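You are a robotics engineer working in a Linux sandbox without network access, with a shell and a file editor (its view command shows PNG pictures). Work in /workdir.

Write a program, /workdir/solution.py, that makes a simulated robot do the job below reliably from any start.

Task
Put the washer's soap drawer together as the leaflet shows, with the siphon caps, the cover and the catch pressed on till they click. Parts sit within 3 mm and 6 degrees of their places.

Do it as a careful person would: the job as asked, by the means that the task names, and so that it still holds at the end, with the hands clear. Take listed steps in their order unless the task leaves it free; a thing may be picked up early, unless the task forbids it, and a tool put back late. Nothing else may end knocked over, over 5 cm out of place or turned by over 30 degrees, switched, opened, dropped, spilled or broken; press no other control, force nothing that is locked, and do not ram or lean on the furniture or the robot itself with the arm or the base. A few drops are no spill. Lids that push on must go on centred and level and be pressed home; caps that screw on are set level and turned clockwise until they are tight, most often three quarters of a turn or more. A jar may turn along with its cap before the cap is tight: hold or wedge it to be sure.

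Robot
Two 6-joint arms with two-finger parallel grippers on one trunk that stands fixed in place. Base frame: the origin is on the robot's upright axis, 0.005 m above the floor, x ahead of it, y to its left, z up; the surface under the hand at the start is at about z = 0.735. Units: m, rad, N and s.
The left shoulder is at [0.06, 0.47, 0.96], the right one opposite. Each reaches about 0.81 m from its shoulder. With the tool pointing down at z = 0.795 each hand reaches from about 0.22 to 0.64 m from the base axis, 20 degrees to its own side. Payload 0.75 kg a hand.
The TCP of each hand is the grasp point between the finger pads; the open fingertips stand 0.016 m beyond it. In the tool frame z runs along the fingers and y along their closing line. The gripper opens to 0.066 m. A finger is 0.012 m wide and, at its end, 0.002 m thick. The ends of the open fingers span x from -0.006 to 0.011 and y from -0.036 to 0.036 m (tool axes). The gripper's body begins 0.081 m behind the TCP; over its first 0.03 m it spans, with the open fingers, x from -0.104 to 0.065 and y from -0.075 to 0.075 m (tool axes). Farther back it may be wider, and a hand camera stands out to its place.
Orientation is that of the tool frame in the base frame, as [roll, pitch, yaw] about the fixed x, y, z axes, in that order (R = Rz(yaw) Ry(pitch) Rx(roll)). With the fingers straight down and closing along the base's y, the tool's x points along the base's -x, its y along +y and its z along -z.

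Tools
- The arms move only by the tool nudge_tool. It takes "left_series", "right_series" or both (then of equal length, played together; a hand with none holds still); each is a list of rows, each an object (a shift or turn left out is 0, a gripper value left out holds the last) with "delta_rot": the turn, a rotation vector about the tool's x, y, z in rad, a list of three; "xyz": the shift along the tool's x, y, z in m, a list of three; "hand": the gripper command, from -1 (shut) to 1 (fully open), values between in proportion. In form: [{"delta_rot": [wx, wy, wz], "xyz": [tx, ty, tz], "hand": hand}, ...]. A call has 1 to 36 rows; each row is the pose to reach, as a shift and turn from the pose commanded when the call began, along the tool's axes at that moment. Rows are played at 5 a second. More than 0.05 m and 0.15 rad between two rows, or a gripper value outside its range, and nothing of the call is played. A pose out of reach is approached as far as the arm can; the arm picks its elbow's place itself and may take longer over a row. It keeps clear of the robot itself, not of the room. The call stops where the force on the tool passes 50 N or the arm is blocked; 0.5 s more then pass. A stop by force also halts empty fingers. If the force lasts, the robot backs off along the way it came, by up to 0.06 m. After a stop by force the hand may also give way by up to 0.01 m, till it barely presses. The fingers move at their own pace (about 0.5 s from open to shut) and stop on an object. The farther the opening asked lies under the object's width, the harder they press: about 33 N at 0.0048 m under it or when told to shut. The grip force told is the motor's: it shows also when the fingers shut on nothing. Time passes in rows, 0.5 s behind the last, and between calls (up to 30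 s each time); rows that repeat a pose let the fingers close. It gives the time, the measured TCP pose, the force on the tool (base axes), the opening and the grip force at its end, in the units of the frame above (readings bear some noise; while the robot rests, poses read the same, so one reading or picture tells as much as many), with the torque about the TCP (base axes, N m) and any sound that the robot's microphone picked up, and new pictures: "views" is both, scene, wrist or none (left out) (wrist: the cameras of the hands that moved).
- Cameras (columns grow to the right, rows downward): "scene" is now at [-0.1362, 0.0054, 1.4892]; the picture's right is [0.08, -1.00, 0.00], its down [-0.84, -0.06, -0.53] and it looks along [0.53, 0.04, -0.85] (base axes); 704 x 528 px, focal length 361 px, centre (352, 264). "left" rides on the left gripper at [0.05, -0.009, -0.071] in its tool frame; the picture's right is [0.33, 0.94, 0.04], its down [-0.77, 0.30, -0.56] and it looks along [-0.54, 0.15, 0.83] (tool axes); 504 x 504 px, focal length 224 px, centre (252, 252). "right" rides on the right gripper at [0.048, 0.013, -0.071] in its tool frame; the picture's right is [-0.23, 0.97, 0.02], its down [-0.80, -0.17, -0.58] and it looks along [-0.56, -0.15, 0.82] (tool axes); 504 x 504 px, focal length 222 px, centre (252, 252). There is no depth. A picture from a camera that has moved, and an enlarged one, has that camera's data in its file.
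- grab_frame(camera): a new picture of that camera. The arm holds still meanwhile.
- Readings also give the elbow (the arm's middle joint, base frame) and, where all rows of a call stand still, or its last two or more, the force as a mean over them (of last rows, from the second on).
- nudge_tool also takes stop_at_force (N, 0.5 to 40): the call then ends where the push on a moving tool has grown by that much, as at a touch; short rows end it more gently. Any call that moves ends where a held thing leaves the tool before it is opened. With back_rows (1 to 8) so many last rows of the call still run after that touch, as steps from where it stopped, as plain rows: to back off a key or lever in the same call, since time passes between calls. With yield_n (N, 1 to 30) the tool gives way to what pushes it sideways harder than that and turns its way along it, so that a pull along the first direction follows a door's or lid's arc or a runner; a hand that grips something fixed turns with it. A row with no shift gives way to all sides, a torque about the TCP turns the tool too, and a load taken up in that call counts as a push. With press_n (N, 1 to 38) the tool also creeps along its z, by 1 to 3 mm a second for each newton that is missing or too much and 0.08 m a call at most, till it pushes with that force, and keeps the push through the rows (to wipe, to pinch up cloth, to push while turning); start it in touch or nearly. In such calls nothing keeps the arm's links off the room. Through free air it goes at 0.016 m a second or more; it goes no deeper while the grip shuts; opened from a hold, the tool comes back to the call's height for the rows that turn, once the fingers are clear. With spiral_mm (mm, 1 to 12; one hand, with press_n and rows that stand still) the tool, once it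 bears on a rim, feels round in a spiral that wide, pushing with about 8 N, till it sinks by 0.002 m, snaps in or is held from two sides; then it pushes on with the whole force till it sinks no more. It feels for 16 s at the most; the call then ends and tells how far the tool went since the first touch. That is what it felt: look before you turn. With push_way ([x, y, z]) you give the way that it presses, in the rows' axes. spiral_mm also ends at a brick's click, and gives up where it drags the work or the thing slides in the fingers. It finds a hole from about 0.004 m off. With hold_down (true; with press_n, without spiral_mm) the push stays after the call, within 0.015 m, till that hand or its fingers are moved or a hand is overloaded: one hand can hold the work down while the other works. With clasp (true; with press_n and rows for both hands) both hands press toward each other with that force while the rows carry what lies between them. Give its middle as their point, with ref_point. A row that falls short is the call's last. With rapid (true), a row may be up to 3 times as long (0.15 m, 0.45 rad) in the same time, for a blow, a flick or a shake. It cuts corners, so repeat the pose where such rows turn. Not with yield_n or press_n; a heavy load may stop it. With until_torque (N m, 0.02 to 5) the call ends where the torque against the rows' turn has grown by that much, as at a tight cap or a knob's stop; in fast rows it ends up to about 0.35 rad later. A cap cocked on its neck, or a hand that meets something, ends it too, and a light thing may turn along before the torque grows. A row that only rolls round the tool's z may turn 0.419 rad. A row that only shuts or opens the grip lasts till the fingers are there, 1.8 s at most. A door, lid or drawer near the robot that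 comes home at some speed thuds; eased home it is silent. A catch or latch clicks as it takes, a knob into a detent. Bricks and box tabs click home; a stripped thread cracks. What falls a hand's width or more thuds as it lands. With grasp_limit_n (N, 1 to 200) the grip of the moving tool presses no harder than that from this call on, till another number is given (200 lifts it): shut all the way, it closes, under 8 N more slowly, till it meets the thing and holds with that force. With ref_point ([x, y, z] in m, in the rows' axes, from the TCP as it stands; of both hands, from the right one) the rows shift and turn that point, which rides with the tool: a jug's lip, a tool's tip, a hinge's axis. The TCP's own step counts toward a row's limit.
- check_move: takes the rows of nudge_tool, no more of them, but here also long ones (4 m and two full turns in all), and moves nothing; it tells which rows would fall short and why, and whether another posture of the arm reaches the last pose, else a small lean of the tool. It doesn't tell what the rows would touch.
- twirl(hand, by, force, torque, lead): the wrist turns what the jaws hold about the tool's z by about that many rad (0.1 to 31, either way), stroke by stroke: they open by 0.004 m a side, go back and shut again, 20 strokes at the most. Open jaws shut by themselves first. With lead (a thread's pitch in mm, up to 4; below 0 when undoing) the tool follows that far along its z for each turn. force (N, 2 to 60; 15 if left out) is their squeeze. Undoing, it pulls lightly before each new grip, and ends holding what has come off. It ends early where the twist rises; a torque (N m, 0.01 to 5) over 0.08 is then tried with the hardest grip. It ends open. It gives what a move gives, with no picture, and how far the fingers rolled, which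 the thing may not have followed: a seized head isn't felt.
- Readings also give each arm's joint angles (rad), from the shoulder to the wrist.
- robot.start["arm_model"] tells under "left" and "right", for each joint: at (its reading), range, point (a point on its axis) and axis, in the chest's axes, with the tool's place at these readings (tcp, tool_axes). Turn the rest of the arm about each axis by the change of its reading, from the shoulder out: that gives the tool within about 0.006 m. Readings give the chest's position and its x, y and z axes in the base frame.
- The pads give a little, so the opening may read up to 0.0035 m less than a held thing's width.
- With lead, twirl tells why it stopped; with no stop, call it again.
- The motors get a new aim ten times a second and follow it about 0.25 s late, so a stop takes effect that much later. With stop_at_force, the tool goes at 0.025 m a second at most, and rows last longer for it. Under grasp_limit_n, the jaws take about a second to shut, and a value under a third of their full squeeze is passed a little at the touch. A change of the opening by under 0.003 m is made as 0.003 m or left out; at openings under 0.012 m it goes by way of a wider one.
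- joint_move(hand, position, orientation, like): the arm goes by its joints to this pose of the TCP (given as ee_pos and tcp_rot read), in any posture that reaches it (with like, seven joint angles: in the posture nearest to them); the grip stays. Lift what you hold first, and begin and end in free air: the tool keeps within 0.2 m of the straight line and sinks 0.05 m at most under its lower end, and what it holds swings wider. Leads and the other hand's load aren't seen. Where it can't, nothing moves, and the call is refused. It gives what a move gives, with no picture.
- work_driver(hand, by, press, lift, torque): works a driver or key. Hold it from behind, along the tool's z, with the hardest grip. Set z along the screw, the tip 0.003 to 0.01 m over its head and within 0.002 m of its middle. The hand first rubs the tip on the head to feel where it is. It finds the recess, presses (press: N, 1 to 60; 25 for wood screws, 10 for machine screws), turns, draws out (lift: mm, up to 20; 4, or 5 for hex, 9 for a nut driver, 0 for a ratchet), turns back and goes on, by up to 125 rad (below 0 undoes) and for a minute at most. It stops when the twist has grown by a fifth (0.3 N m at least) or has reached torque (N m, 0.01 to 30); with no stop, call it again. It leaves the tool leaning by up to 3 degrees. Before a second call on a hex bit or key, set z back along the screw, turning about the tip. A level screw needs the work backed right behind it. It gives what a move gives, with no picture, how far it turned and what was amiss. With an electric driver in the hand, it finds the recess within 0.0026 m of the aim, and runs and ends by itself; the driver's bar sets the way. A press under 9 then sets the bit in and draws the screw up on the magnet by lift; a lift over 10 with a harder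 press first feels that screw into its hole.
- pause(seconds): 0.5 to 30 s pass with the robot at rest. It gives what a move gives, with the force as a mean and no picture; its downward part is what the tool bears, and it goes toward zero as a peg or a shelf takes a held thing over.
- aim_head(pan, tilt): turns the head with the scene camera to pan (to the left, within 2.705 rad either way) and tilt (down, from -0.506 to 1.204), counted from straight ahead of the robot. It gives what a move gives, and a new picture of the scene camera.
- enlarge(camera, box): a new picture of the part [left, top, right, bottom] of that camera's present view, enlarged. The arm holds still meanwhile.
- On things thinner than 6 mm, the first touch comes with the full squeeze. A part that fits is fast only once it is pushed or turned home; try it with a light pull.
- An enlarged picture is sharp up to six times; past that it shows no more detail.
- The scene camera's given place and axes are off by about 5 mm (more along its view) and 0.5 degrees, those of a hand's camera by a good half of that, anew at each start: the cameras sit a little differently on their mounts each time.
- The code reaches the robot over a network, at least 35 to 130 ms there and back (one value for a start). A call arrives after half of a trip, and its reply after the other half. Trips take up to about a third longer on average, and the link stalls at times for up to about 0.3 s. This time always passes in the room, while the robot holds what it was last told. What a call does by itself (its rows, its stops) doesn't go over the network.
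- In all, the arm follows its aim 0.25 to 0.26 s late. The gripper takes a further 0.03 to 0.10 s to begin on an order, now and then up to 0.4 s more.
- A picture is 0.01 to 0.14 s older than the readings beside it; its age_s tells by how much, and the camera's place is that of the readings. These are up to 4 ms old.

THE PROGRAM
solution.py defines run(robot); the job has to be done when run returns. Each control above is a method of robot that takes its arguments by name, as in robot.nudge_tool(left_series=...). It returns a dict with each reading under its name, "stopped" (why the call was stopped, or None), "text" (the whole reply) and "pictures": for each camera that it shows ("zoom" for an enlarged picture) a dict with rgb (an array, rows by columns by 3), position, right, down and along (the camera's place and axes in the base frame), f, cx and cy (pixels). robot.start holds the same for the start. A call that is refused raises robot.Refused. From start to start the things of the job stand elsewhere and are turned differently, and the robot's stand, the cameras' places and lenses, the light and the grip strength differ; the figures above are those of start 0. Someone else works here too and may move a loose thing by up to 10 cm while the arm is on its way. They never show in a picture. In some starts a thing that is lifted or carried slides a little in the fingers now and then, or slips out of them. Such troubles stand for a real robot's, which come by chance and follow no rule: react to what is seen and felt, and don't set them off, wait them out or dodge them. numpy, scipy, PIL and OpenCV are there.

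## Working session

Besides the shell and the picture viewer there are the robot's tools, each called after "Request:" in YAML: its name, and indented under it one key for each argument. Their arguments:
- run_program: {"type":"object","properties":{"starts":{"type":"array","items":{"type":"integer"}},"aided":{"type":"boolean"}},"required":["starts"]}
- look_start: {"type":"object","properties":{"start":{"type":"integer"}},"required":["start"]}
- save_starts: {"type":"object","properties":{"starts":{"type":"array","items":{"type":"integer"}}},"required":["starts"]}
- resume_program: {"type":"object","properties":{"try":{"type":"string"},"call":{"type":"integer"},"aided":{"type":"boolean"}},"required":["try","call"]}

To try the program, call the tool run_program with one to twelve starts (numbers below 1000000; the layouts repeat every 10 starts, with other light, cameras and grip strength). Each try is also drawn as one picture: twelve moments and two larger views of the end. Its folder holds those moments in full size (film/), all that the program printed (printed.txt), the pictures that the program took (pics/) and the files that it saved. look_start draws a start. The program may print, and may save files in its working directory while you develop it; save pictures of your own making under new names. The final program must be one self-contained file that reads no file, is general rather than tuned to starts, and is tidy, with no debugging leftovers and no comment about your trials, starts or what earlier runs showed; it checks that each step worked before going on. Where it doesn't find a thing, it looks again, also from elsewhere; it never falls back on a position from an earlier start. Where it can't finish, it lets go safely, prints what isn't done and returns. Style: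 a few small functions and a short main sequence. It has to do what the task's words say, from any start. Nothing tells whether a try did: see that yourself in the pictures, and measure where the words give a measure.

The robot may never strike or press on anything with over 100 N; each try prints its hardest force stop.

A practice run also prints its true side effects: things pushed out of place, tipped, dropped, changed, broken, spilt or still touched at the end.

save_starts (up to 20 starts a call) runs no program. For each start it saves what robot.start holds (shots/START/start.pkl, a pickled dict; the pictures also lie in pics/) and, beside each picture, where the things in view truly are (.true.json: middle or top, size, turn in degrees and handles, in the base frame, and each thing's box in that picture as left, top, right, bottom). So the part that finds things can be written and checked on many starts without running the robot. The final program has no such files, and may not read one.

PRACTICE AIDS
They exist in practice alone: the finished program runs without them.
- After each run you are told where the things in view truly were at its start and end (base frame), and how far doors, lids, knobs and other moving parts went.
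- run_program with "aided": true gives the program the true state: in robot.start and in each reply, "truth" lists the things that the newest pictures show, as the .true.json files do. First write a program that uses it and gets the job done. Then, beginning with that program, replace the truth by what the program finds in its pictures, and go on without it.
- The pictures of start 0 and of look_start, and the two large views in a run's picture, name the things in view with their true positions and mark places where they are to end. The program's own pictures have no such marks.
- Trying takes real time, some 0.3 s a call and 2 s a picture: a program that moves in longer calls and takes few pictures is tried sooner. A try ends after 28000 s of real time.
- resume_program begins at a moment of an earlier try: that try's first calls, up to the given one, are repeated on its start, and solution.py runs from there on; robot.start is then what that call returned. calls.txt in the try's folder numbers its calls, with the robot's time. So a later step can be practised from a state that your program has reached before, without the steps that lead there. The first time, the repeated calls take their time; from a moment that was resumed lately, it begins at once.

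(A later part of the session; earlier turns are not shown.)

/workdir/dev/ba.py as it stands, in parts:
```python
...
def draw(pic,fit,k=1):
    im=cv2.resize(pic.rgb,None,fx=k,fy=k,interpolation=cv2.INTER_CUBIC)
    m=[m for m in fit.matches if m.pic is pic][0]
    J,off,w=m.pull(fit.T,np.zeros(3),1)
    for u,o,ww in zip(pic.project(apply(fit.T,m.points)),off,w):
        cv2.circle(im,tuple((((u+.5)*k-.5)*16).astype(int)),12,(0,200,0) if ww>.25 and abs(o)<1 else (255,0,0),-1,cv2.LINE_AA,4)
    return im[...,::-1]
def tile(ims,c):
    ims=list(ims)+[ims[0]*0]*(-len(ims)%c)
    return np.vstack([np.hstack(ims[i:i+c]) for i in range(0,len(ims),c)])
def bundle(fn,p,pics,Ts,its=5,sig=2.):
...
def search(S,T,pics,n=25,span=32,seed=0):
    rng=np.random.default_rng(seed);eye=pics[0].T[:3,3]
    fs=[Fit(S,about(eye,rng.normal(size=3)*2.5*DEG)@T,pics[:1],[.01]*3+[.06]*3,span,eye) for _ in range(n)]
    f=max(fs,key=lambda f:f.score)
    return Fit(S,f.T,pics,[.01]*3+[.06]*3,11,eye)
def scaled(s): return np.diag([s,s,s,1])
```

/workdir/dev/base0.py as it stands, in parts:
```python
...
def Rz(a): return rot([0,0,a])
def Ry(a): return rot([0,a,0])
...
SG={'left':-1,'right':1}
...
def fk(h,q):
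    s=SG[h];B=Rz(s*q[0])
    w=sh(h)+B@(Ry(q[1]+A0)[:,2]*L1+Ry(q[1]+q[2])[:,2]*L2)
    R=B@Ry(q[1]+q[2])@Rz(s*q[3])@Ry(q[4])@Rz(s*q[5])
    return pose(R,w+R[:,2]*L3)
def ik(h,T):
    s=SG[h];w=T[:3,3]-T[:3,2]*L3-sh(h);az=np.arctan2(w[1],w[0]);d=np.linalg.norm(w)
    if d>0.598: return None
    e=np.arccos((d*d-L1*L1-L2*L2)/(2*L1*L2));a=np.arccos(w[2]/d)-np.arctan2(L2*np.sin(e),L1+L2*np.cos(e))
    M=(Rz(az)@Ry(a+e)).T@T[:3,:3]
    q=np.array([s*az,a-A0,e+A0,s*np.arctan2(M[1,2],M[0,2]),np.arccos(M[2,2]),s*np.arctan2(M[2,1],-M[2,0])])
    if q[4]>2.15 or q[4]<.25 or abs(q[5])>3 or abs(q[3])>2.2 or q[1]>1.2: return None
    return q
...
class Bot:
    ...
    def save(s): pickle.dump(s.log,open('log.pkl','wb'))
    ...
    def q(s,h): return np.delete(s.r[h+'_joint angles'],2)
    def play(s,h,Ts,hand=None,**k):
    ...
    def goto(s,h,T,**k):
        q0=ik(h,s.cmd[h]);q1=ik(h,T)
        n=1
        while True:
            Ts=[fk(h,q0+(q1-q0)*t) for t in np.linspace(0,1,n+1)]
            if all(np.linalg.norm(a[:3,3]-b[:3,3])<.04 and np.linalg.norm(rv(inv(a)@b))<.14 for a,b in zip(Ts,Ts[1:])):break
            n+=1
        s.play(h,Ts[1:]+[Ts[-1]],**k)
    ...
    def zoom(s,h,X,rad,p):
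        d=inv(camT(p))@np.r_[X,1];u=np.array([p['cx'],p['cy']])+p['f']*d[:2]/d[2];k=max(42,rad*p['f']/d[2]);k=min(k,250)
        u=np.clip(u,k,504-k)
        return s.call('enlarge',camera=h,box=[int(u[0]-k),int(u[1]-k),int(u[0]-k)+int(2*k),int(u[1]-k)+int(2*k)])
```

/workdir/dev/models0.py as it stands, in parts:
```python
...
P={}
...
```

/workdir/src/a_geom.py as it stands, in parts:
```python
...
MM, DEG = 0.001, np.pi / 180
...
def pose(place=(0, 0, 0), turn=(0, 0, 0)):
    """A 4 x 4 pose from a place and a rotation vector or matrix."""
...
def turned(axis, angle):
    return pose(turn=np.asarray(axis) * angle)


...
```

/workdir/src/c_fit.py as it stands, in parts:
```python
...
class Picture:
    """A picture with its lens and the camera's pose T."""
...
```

View /tmp/a.png

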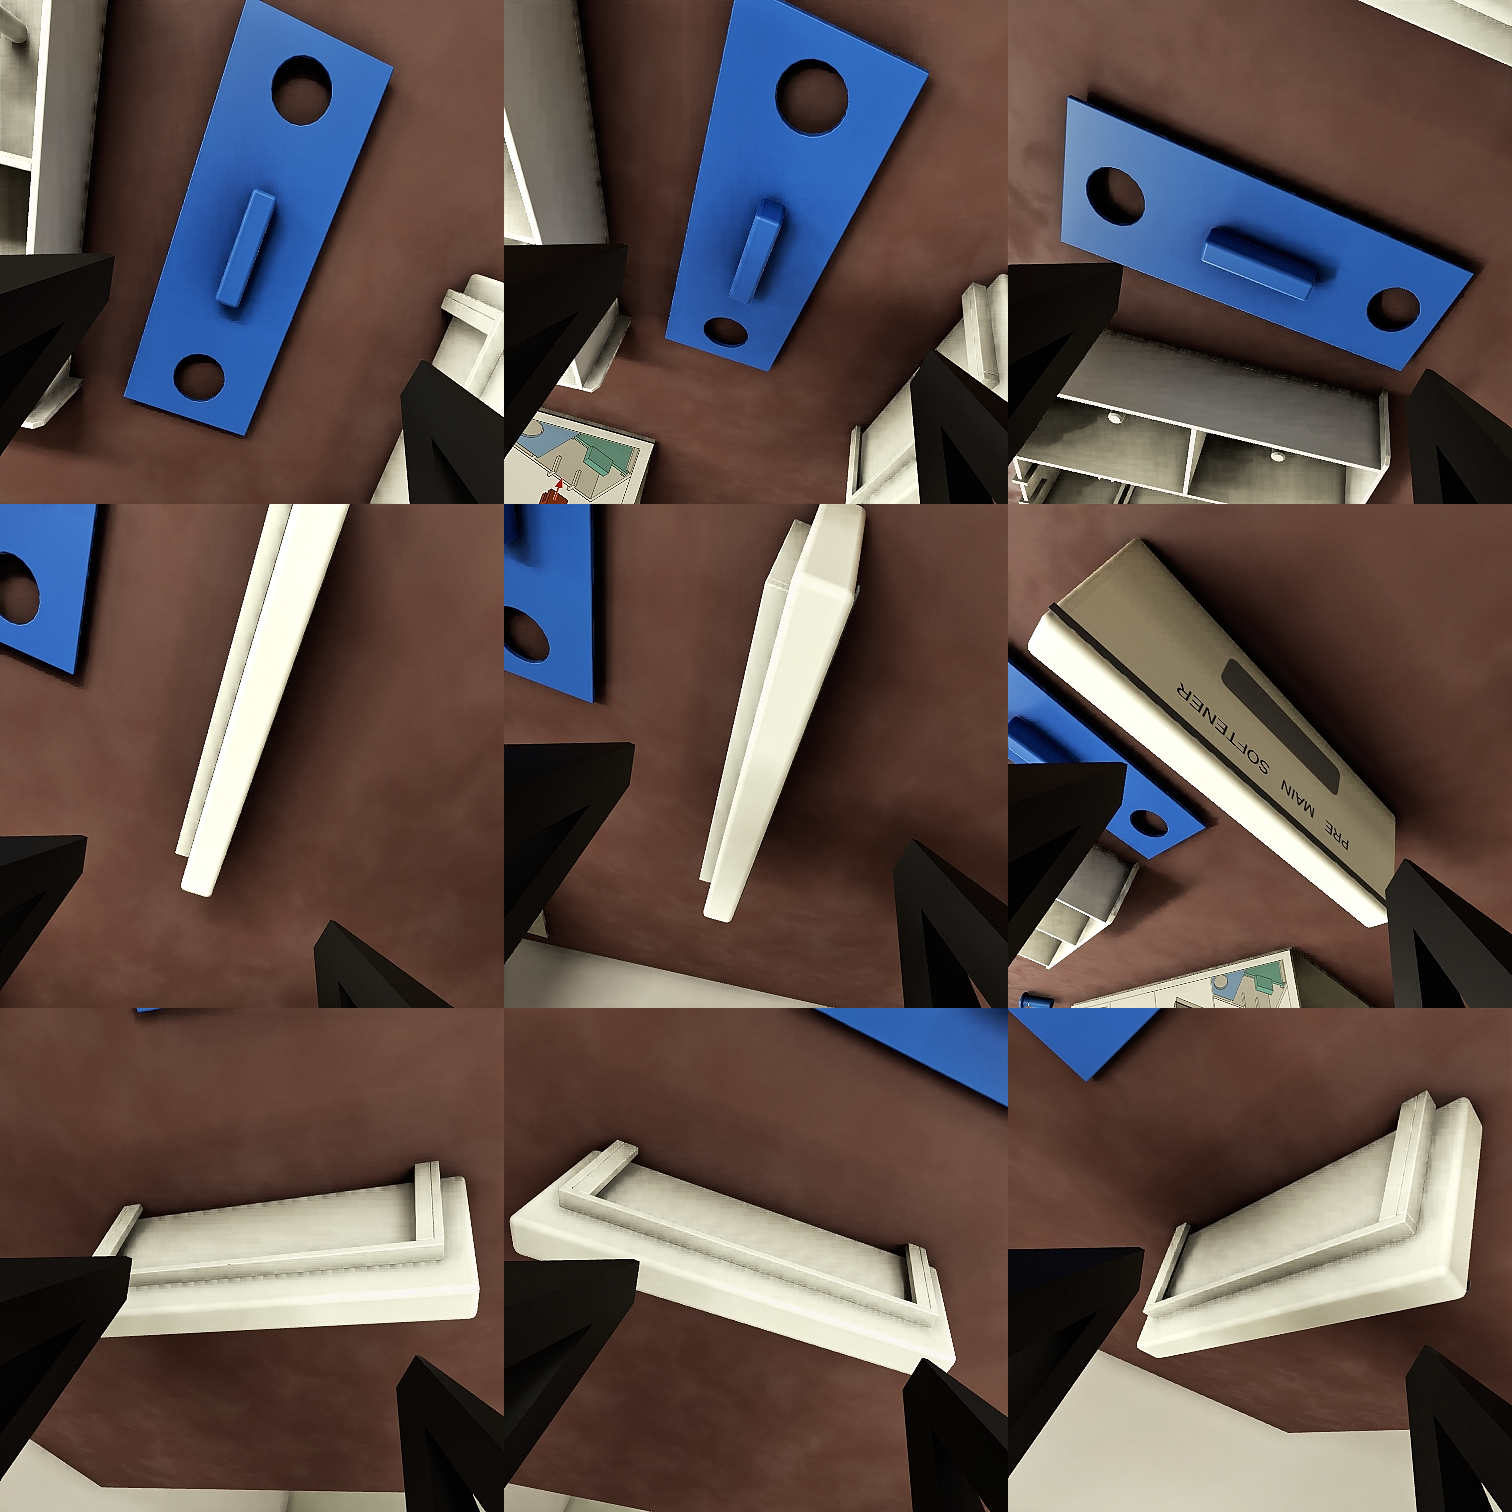

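View /tmp/b.png

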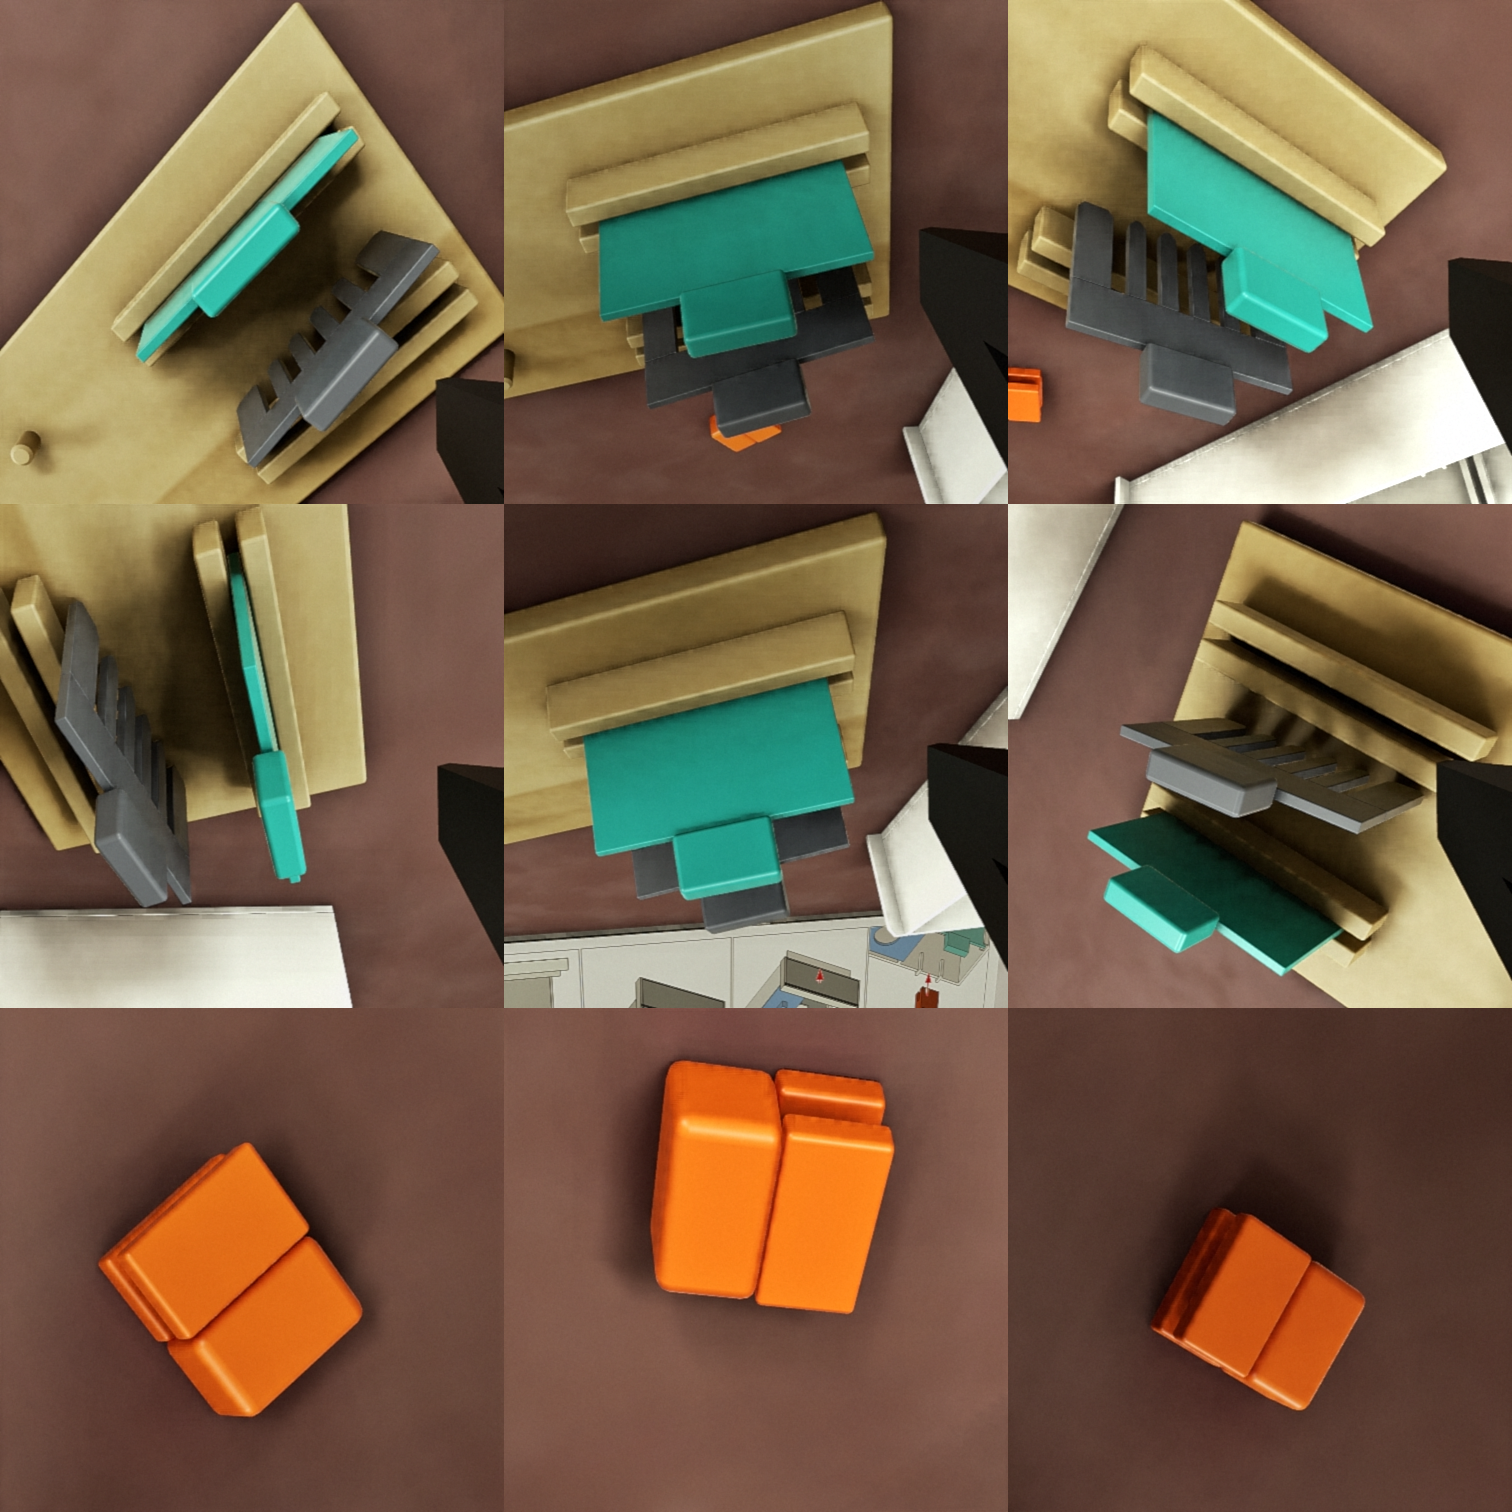

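View /tmp/c.png

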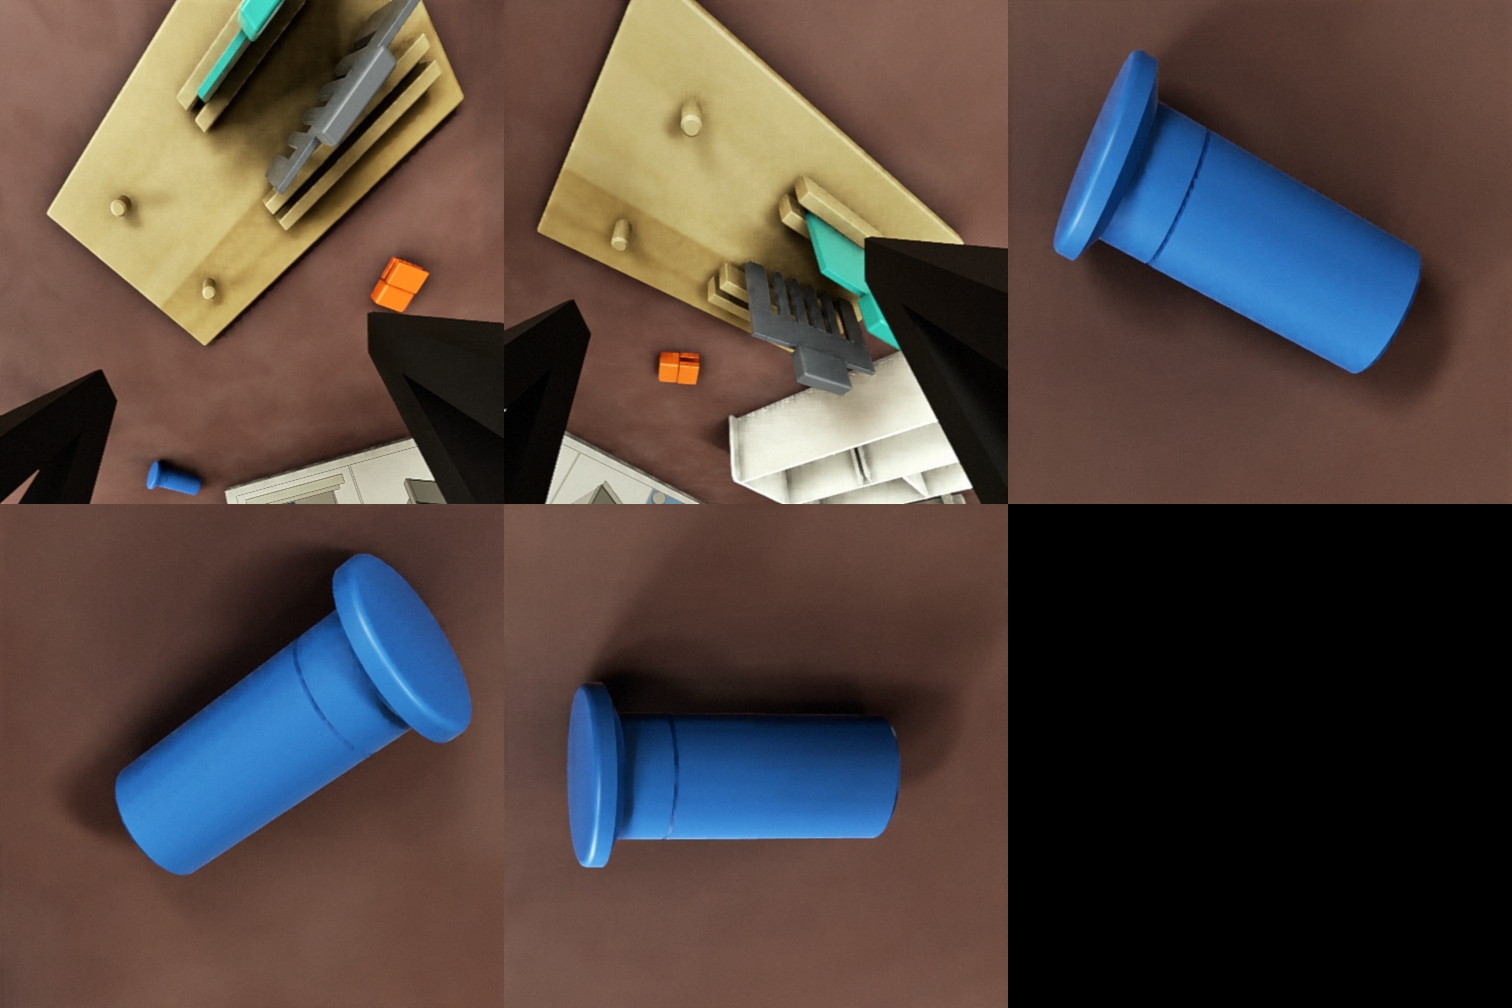

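```bash
cd /workdir && cat > dev/fitparts.py <<'E'
exec(open('dev/ba.py').read())
L=pickle.load(open('runs/005_start0/log.pkl','rb'))
s=.956;z=.735
def pics(i):
    h=[k for k in L[i]['pictures']][0]
    return [Picture(L[i]['pictures'][h]),Picture(L[i+1]['pictures']['zoom'])]
def at(x,y,zz,yaw,R=np.eye(4),off=(0,0,0)): return pose((x,y,zz),Z*yaw*DEG)@R@scaled(s)@pose(-np.array(off)*MM)
C={'cover':([34,37,40],[at(.507,.27,z,-92)]),
'front':([43,46,49,52,55,58],[at(.575,.392,z,-178,off=(0,-4,0))]),
'gate':([62,65,68,71,74,77],[at(.471,-.077,.779,112,off=(0,0,36))]),
'comb':([62,68,71,77],[at(.505,-.063,.779,121,off=(0,0,36))]),
'catch':([80,83,86],[at(.611,-.035,.741,48+a,turned(X,np.pi/2),(0,0,14)) for a in (0,180)]),
'cap':([95,98,101],[at(.614,-.292,.746,a,turned(Y,85*DEG),(0,0,23)) for a in range(0,360,30)]),
'board':([89,92,62,65,68,71,74,77],[at(.511,-.102,z,-68+a) for a in (0,180)])}
if __name__=='__main__':
  for n in sys.argv[1:]:
    idx,T0=C[n];fn=globals()[n];S=fn(P[n]);pp=[pics(i) for i in idx]
    Ts=[max((search(S,T,p,25 if len(T0)<3 else 6) for T in T0),key=lambda f:f.score).T for p in pp]
    print(n);p,fits=bundle(fn,P[n],pp,Ts,7)
    pickle.dump((p,[f.T for f in fits]),open(f'/tmp/{n}.pkl','wb'))
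    cv2.imwrite(f'/tmp/{n}.png',tile([draw(q[1],f) for q,f in zip(pp,fits)],3))
E
time python dev/fitparts.py cover front gate comb catch cap; cat shots/0/pics/*scene.true.json | head -c 2500
```

```text
cover
[0.98 0.94 0.95]
w=35.67(0.0), z0=9.18(0.3), z1=10.09(0.2), hw=5.85(0.1), hl=27.59(0.1), l0=30.00(2.0), l1=31.87(0.1), ll=97.37(0.3), hr=13.99(0.0), h1=74.88(0.1), h2=-75.03(0.1)
front
[0.99 0.98 0.91 0.81 0.85 0.94]
t=17.71(0.1), H=81.77(0.2), r=2.50(0.2), a=87.64(0.2), b=84.75(1.3), c=76.64(0.1), d=8.03(0.1), e=5.03(0.1), z0=59.96(0.3), z1=64.07(0.3)
gate
[0.66 0.8  0.78 0.65 0.77 0.75]
t=1.32(0.0), H=40.64(0.3), w=13.89(0.0), tt=3.74(0.0), z=39.99(0.3), z1=58.97(0.3)
comb
[0.35 0.35 0.67 0.77]
t=1.87(0.0), H=56.42(0.7), w=14.39(0.1), tt=2.80(0.0), z=56.23(0.7), z1=76.38(0.7), h=38.29(0.5), a=23.61(0.1), b=17.58(0.1), c=5.34(0.1), k=3.31(0.0)
catch
[0.76 0.94 0.7 ]
w=10.90(0.0), t=6.87(0.1), z=13.82(0.1), r=2.51(0.1), g=1.83(0.2), t2=6.64(0.1), z2=14.40(0.7), r2=0.76(0.2)
cap
[0.88 0.91 0.76]
r=9.00(0.0), b=1.03(0.2), R=12.95(0.0), z=42.87(0.1), e=0.48(0.2)
{"time_s": 0.0, "things": [{"name": "soap drawer shell", "centre": [0.507, 0.119, 0.765], "size": [0.159, 0.213, 0.059], "yaw": 96.0, "tilt": 0, "foot_top_z": [0.735, 0.794], "box": [297, 165, 356, 241]}, {"name": "liquid gate", "centre": [0.471, -0.077, 0.779], "size": [0.071, 0.008, 0.069], "yaw": 112.0, "tilt": 0, "foot_top_z": [0.745, 0.813], "box": [388, 203, 417, 223]}, {"name": "powder comb", "centre": [0.505, -0.063, 0.779], "size": [0.071, 0.008, 0.069], "yaw": 121.0, "tilt": 0, "foot_top_z": [0.745, 0.813], "box": [384, 192, 410, 216]}, {"name": "drawer front", "centre": [0.575, 0.392, 0.774], "size": [0.191, 0.025, 0.078], "yaw": -178.0, "tilt": 0, "foot_top_z": [0.735, 0.813], "box": [214, 142, 245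, 211]}, {"name": "siphon cap", "centre": [0.614, -0.292, 0.746], "size": [0.025, 0.025, 0.044], "yaw": -49.0, "tilt": 85, "foot_top_z": [0.729, 0.762], "box": [473, 180, 479, 189]}, {"name": "siphon cap", "centre": [0.71, -0.248, 0.746], "size": [0.025, 0.025, 0.044], "yaw": -24.0, "tilt": 85, "foot_top_z": [0.729, 0.762]}, {"name": "softener cover", "centre": [0.507, 0.27, 0.748], "size": [0.068, 0.191, 0.025], "yaw": -92.0, "tilt": 0, "foot_top_z": [0.735, 0.76], "box": [251, 178, 292, 234]}, {"name": "drawer catch", "centre": [0.611, -0.035, 0.741], "size": [0.021, 0.012, 0.027], "yaw": 48.0, "tilt": 90, "foot_top_z": [0.735, 0.748], "box": [380, 178, 392, 189]}, {"name": "slotted board", "centre": [0.511, -0.102, 0.748], "size": [0.182, 0.115, 0.025], "yaw": -68.0, "tilt": 0, "foot_top_z": [0.735, 0.76], "box": [371, 190, 450, 237]}]}
real	0m30.082s
user	0m32.027s
sys	0m0.107s
```

```bash
cd /workdir && python -c "
import cv2,numpy as np
cv2.imwrite('/tmp/a.png',np.vstack([cv2.imread(f'/tmp/{n}.png') for n in ('gate','catch')]))
cv2.imwrite('/tmp/b.png',np.vstack([cv2.imread(f'/tmp/{n}.png') for n in ('front','cap')]))
"
```

```text
(no output)
```

View /tmp/a.png

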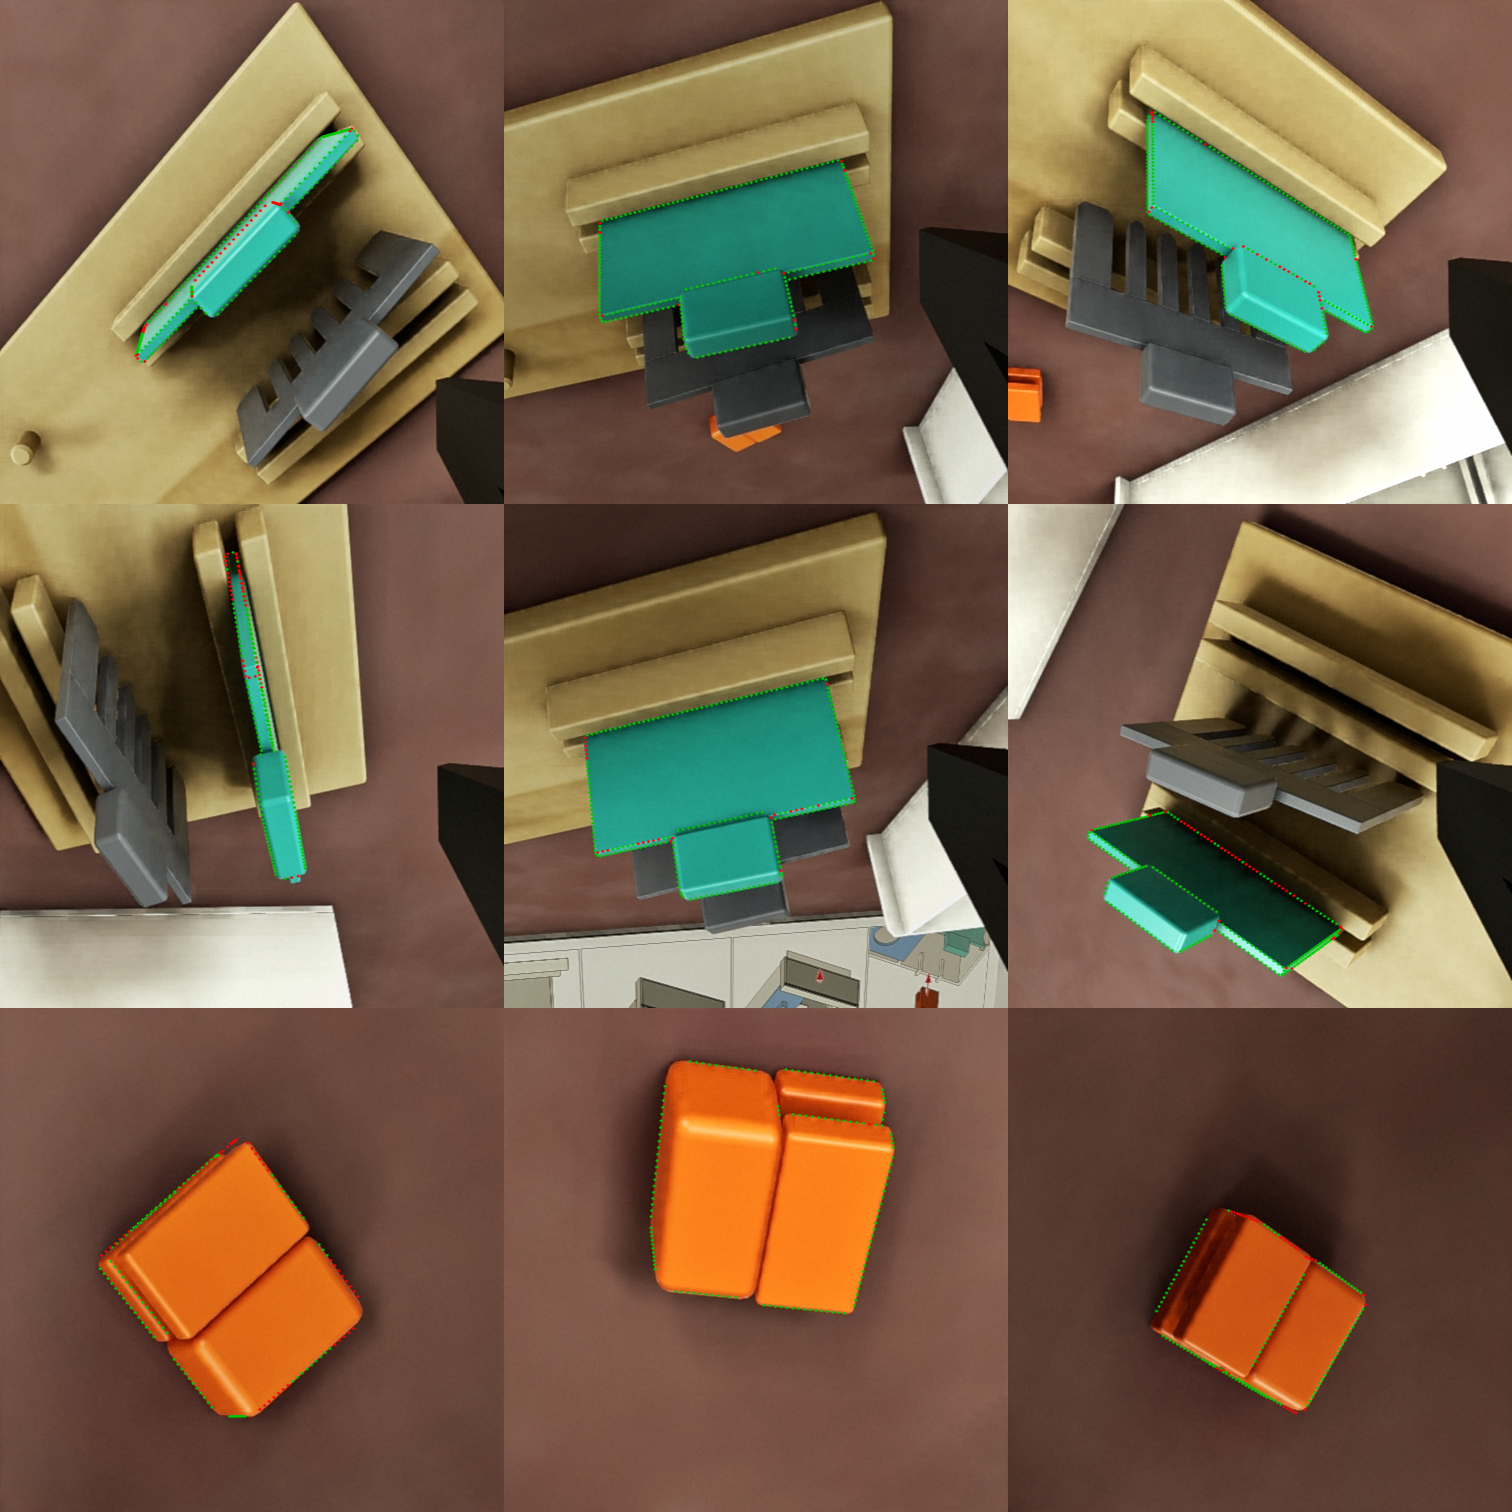

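View /tmp/b.png

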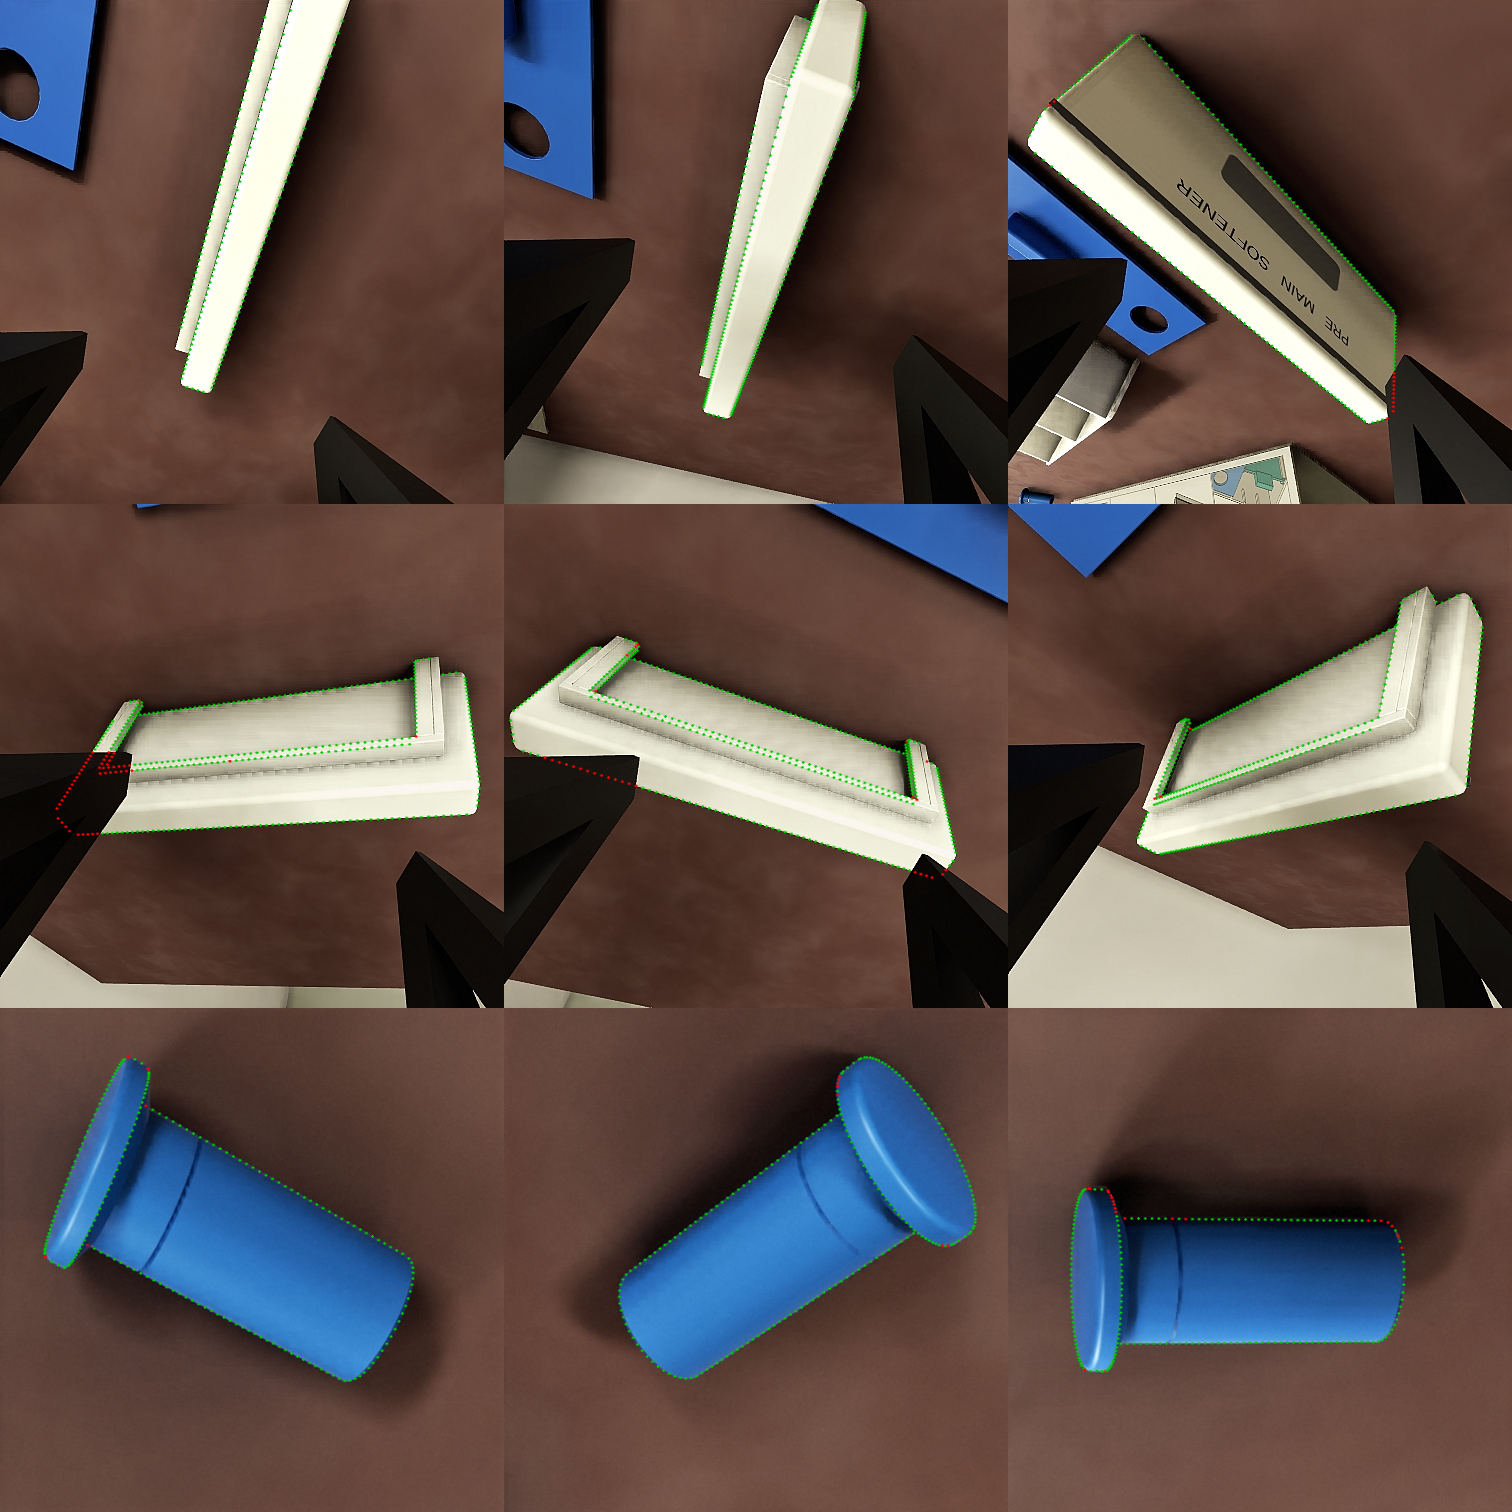

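```bash
cd /workdir && tail -n 22 solution.py; ls runs/009_start9; head -c 7000 runs/009_start9/out.txt
```

```text
import functools;print=functools.partial(print,file=open('out.txt','w'),flush=True)
np.set_printoptions(precision=2)
def run(robot):
    b=Bot(robot);rng=np.random.default_rng(0)
    b.goto('left',fk('left',np.array([-.1,-.2,1.8,0,1.5,0])),views='none')
    h='right';T0=pose(Rz(.3)@Ry(np.pi),[.4,-.06,.88]);b.goto(h,T0,views='none')
    q=ik(h,T0)
    for j,st in ((0,.04),(4,.05),(2,.06),(3,.05)):
        q0=ik(h,b.T(h));O=[]
        for s in [1]*14+[-1]*24:
            q[j]+=np.radians(st*s);b.play(h,[fk(h,q)]*2,views='none');O.append(np.degrees(ik(h,b.T(h))-q0))
        print(j,st)
        for k in range(6):
            o=(np.array(O)[:,k]*100).round().astype(int)
            if np.ptp(o)>7 or k==j:print('  ',k,*o)
    # settling in time
    for j in(0,1,2,3,4):
      for s in(1,-1):
        q0=ik(h,b.T(h));q[j]+=np.radians(s*(2.5 if j==1 else 1));O=[]
        for i in range(4):
            b.play(h,[fk(h,q)],views='none');O.append(np.degrees(ik(h,b.T(h))-q0))
        print(j,s,np.array(O)[:,j],O[-1])
calls.txt
film
film.png
out.txt
pics
printed.txt
solution.py
0 0.04
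   0 0 0 0 0 0 9 18 15 15 30 32 45 45 47 48 48 48 48 48 48 45 45 47 47 47 36 36 36 25 25 25 10 8 8 6 -9 -9 -9
   1 15 21 21 21 21 20 18 42 42 47 42 50 50 50 50 50 50 50 50 50 53 53 49 49 49 44 44 44 46 46 46 46 46 46 46 50 50 50
   2 -14 -27 -27 -27 -27 -26 -19 -45 -45 -54 -45 -59 -59 -60 -61 -60 -60 -60 -60 -60 -66 -66 -59 -59 -59 -47 -47 -47 -50 -50 -50 -55 -55 -55 -54 -55 -55 -55
   3 7 7 7 7 7 3 3 3 3 4 -3 0 0 0 0 0 0 0 0 0 6 6 3 3 3 3 3 3 -2 -2 -2 11 11 11 11 10 10 10
   4 -12 -5 -5 -5 -5 -11 -15 -13 -13 -30 -43 -45 -45 -45 -43 -45 -45 -45 -45 -45 -31 -31 -39 -39 -39 -47 -47 -47 -42 -42 -42 -19 -19 -19 -19 -21 -21 -21
   5 -2 -2 -2 -2 -2 -3 5 3 3 1 4 5 5 7 8 8 8 8 8 8 4 4 -6 -6 -6 -16 -16 -16 -3 -3 -3 -10 -12 -12 -13 -12 -12 -12
4 0.05
   0 0 0 0 -2 -2 1 1 2 1 1 0 0 -2 -2 -2 -2 -2 -2 -1 -1 -2 -5 -3 1 0 0 1 -7 -7 -7 -6 -6 -6 -7 -7 -8 -8 -8
   1 0 0 0 0 0 -2 -2 22 20 20 20 20 20 20 20 20 20 20 21 21 20 27 21 23 21 21 23 16 16 16 30 30 30 32 32 24 24 24
   2 0 0 0 1 1 3 3 -42 -39 -39 -38 -38 -38 -38 -38 -38 -38 -38 -39 -39 -39 -66 -51 -54 -51 -51 -54 -47 -47 -47 -50 -50 -50 -53 -53 -40 -40 -40
   3 0 0 0 0 0 -6 -6 -7 -7 -7 -7 -7 -7 -7 -7 -7 -7 -7 -12 -12 -12 -7 -7 -16 -16 -16 -16 -7 -7 -7 -6 -6 -6 -6 -6 -3 -3 -3
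   4 0 0 0 0 0 -11 -11 72 71 71 71 71 70 70 70 70 70 70 74 74 74 92 40 48 47 47 48 8 8 8 10 10 10 11 11 -44 -44 -44
   5 0 0 0 -2 -2 2 2 3 3 3 1 1 0 0 0 0 0 0 2 2 0 -3 22 27 27 27 27 11 11 11 13 13 13 12 12 10 10 10
2 0.06
   1 -1 -6 -2 -6 -6 -6 1 1 1 1 -4 -7 -7 -7 -7 -7 -5 5 5 3 3 -9 -9 -9 -7 -3 -3 -5 1 5 1 1 1 1 -1 -1 1 1
   2 4 19 16 44 44 44 73 73 73 73 102 108 108 108 108 108 103 84 84 76 76 94 94 94 89 82 82 79 20 13 8 8 8 8 -19 -19 -23 -23
   3 0 -10 -3 -3 -3 -3 -4 -4 -4 -4 -6 -6 -6 -6 -6 -6 0 -10 -10 -4 -4 -9 -9 -9 -2 -6 -6 -6 -4 -10 0 0 0 0 -8 -8 -8 -8
   4 -3 -6 1 -22 -22 -22 -37 -37 -37 -37 -32 -35 -35 -35 -35 -35 -23 14 14 33 33 -45 -45 -45 -33 -13 -13 -9 16 9 12 12 12 12 19 19 20 20
   5 -1 6 2 2 2 2 1 0 0 0 4 4 4 4 4 4 -1 9 9 7 7 3 3 3 -1 2 2 2 1 5 -1 -1 -1 -1 2 2 2 2
3 0.05
   1 0 -1 1 1 1 1 1 1 3 3 3 3 3 3 3 3 2 2 -2 -2 -2 -2 -2 -2 -2 -5 -5 -5 -5 -5 -3 -3 -5 -5 -3 1 1 1
   2 0 -1 -4 -4 -4 -4 -4 -4 -9 -9 -9 -9 -9 -9 -9 -9 -7 -7 3 3 3 3 3 3 3 9 10 10 10 10 7 7 9 9 7 -27 -27 -27
   3 0 0 0 0 0 0 0 0 39 39 39 39 39 39 39 39 43 43 46 46 46 46 46 46 46 -6 -6 -6 -6 -6 -6 -6 -6 -6 -6 -47 -47 -47
   4 0 2 3 3 3 3 3 3 2 2 2 2 2 2 2 2 -15 -15 -36 -36 -36 -36 -36 -36 -36 -55 -56 -56 -56 -56 -54 -54 -55 -55 -54 1 1 1
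   5 0 0 -1 -1 -1 -1 -1 -1 3 3 3 3 3 3 3 3 1 1 -1 -1 -1 -1 -1 -1 -1 15 13 13 13 13 14 14 15 15 14 22 33 33
0 1 [1.03 1.05 1.05 1.05] [ 1.05 -0.06  0.09 -0.04 -0.21 -0.03]
0 -1 [-0.82 -0.84 -0.84 -0.84] [-0.84  0.    0.13  0.03 -0.09 -0.16]
1 1 [1.78 1.82 1.82 1.82] [-0.03  1.82 -0.05  0.01 -0.07 -0.02]
1 -1 [-0.3  -0.35 -0.35 -0.35] [ 0.04 -0.35  0.03 -0.06  0.02  0.06]
2 1 [0.57 0.49 0.49 0.49] [-0.02 -0.23  0.49  0.06  0.25 -0.04]
2 -1 [-0.37 -0.41 -0.42 -0.42] [ 0.01 -0.03 -0.42 -0.01  0.12  0.02]
3 1 [0.81 0.81 0.81 0.81] [-0.03  0.02 -0.05  0.81 -0.36  0.18]
3 -1 [-0.93 -0.98 -0.98 -0.98] [ 0.01  0.01 -0.05 -0.98  0.19  0.01]
4 1 [0.6  0.73 0.73 0.73] [ 0.   -0.14  0.04 -0.    0.73 -0.01]
4 -1 [-0.31 -0.26 -0.26 -0.26] [-0.01 -0.04 -0.07  0.03 -0.26 -0.01]
```

```bash
cd /workdir && cat dev/base0.py - > solution.py <<'E'

def run(robot):
    b=Bot(robot)
    park=np.array([-.1,-.2,1.8,0,1.5,0])
    b.goto('left',fk('left',park),views='none')
    for h in ('right','left'):
        s=SG[h]
        # survey views
        for (x,y,z,az,lean) in ((.36,-.36*s,1.06,10*s,-15),(.36,-.10*s,1.06,25*s,-15)):
            T=pose(Rz(np.radians(az))@Ry(np.pi-np.radians(lean)),[x,y,z])
            print(ik(h,T))
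            b.goto(h,T,views='wrist')
        for hand in (1,0,-.6,-1):
            b.play(h,[b.cmd[h]]*4,hand=hand,views='wrist')
            if hand>-1: b.zoom(h,(b.T(h)@[0,0,.008,1])[:3],{1:.045,0:.03,-.6:.02}[hand],b.r['pictures'][h])
        b.play(h,[b.cmd[h]]*2,hand=1,views='none')
        b.goto(h,fk(h,park),views='none')
    b.save()
E
```

```text
(no output)
```

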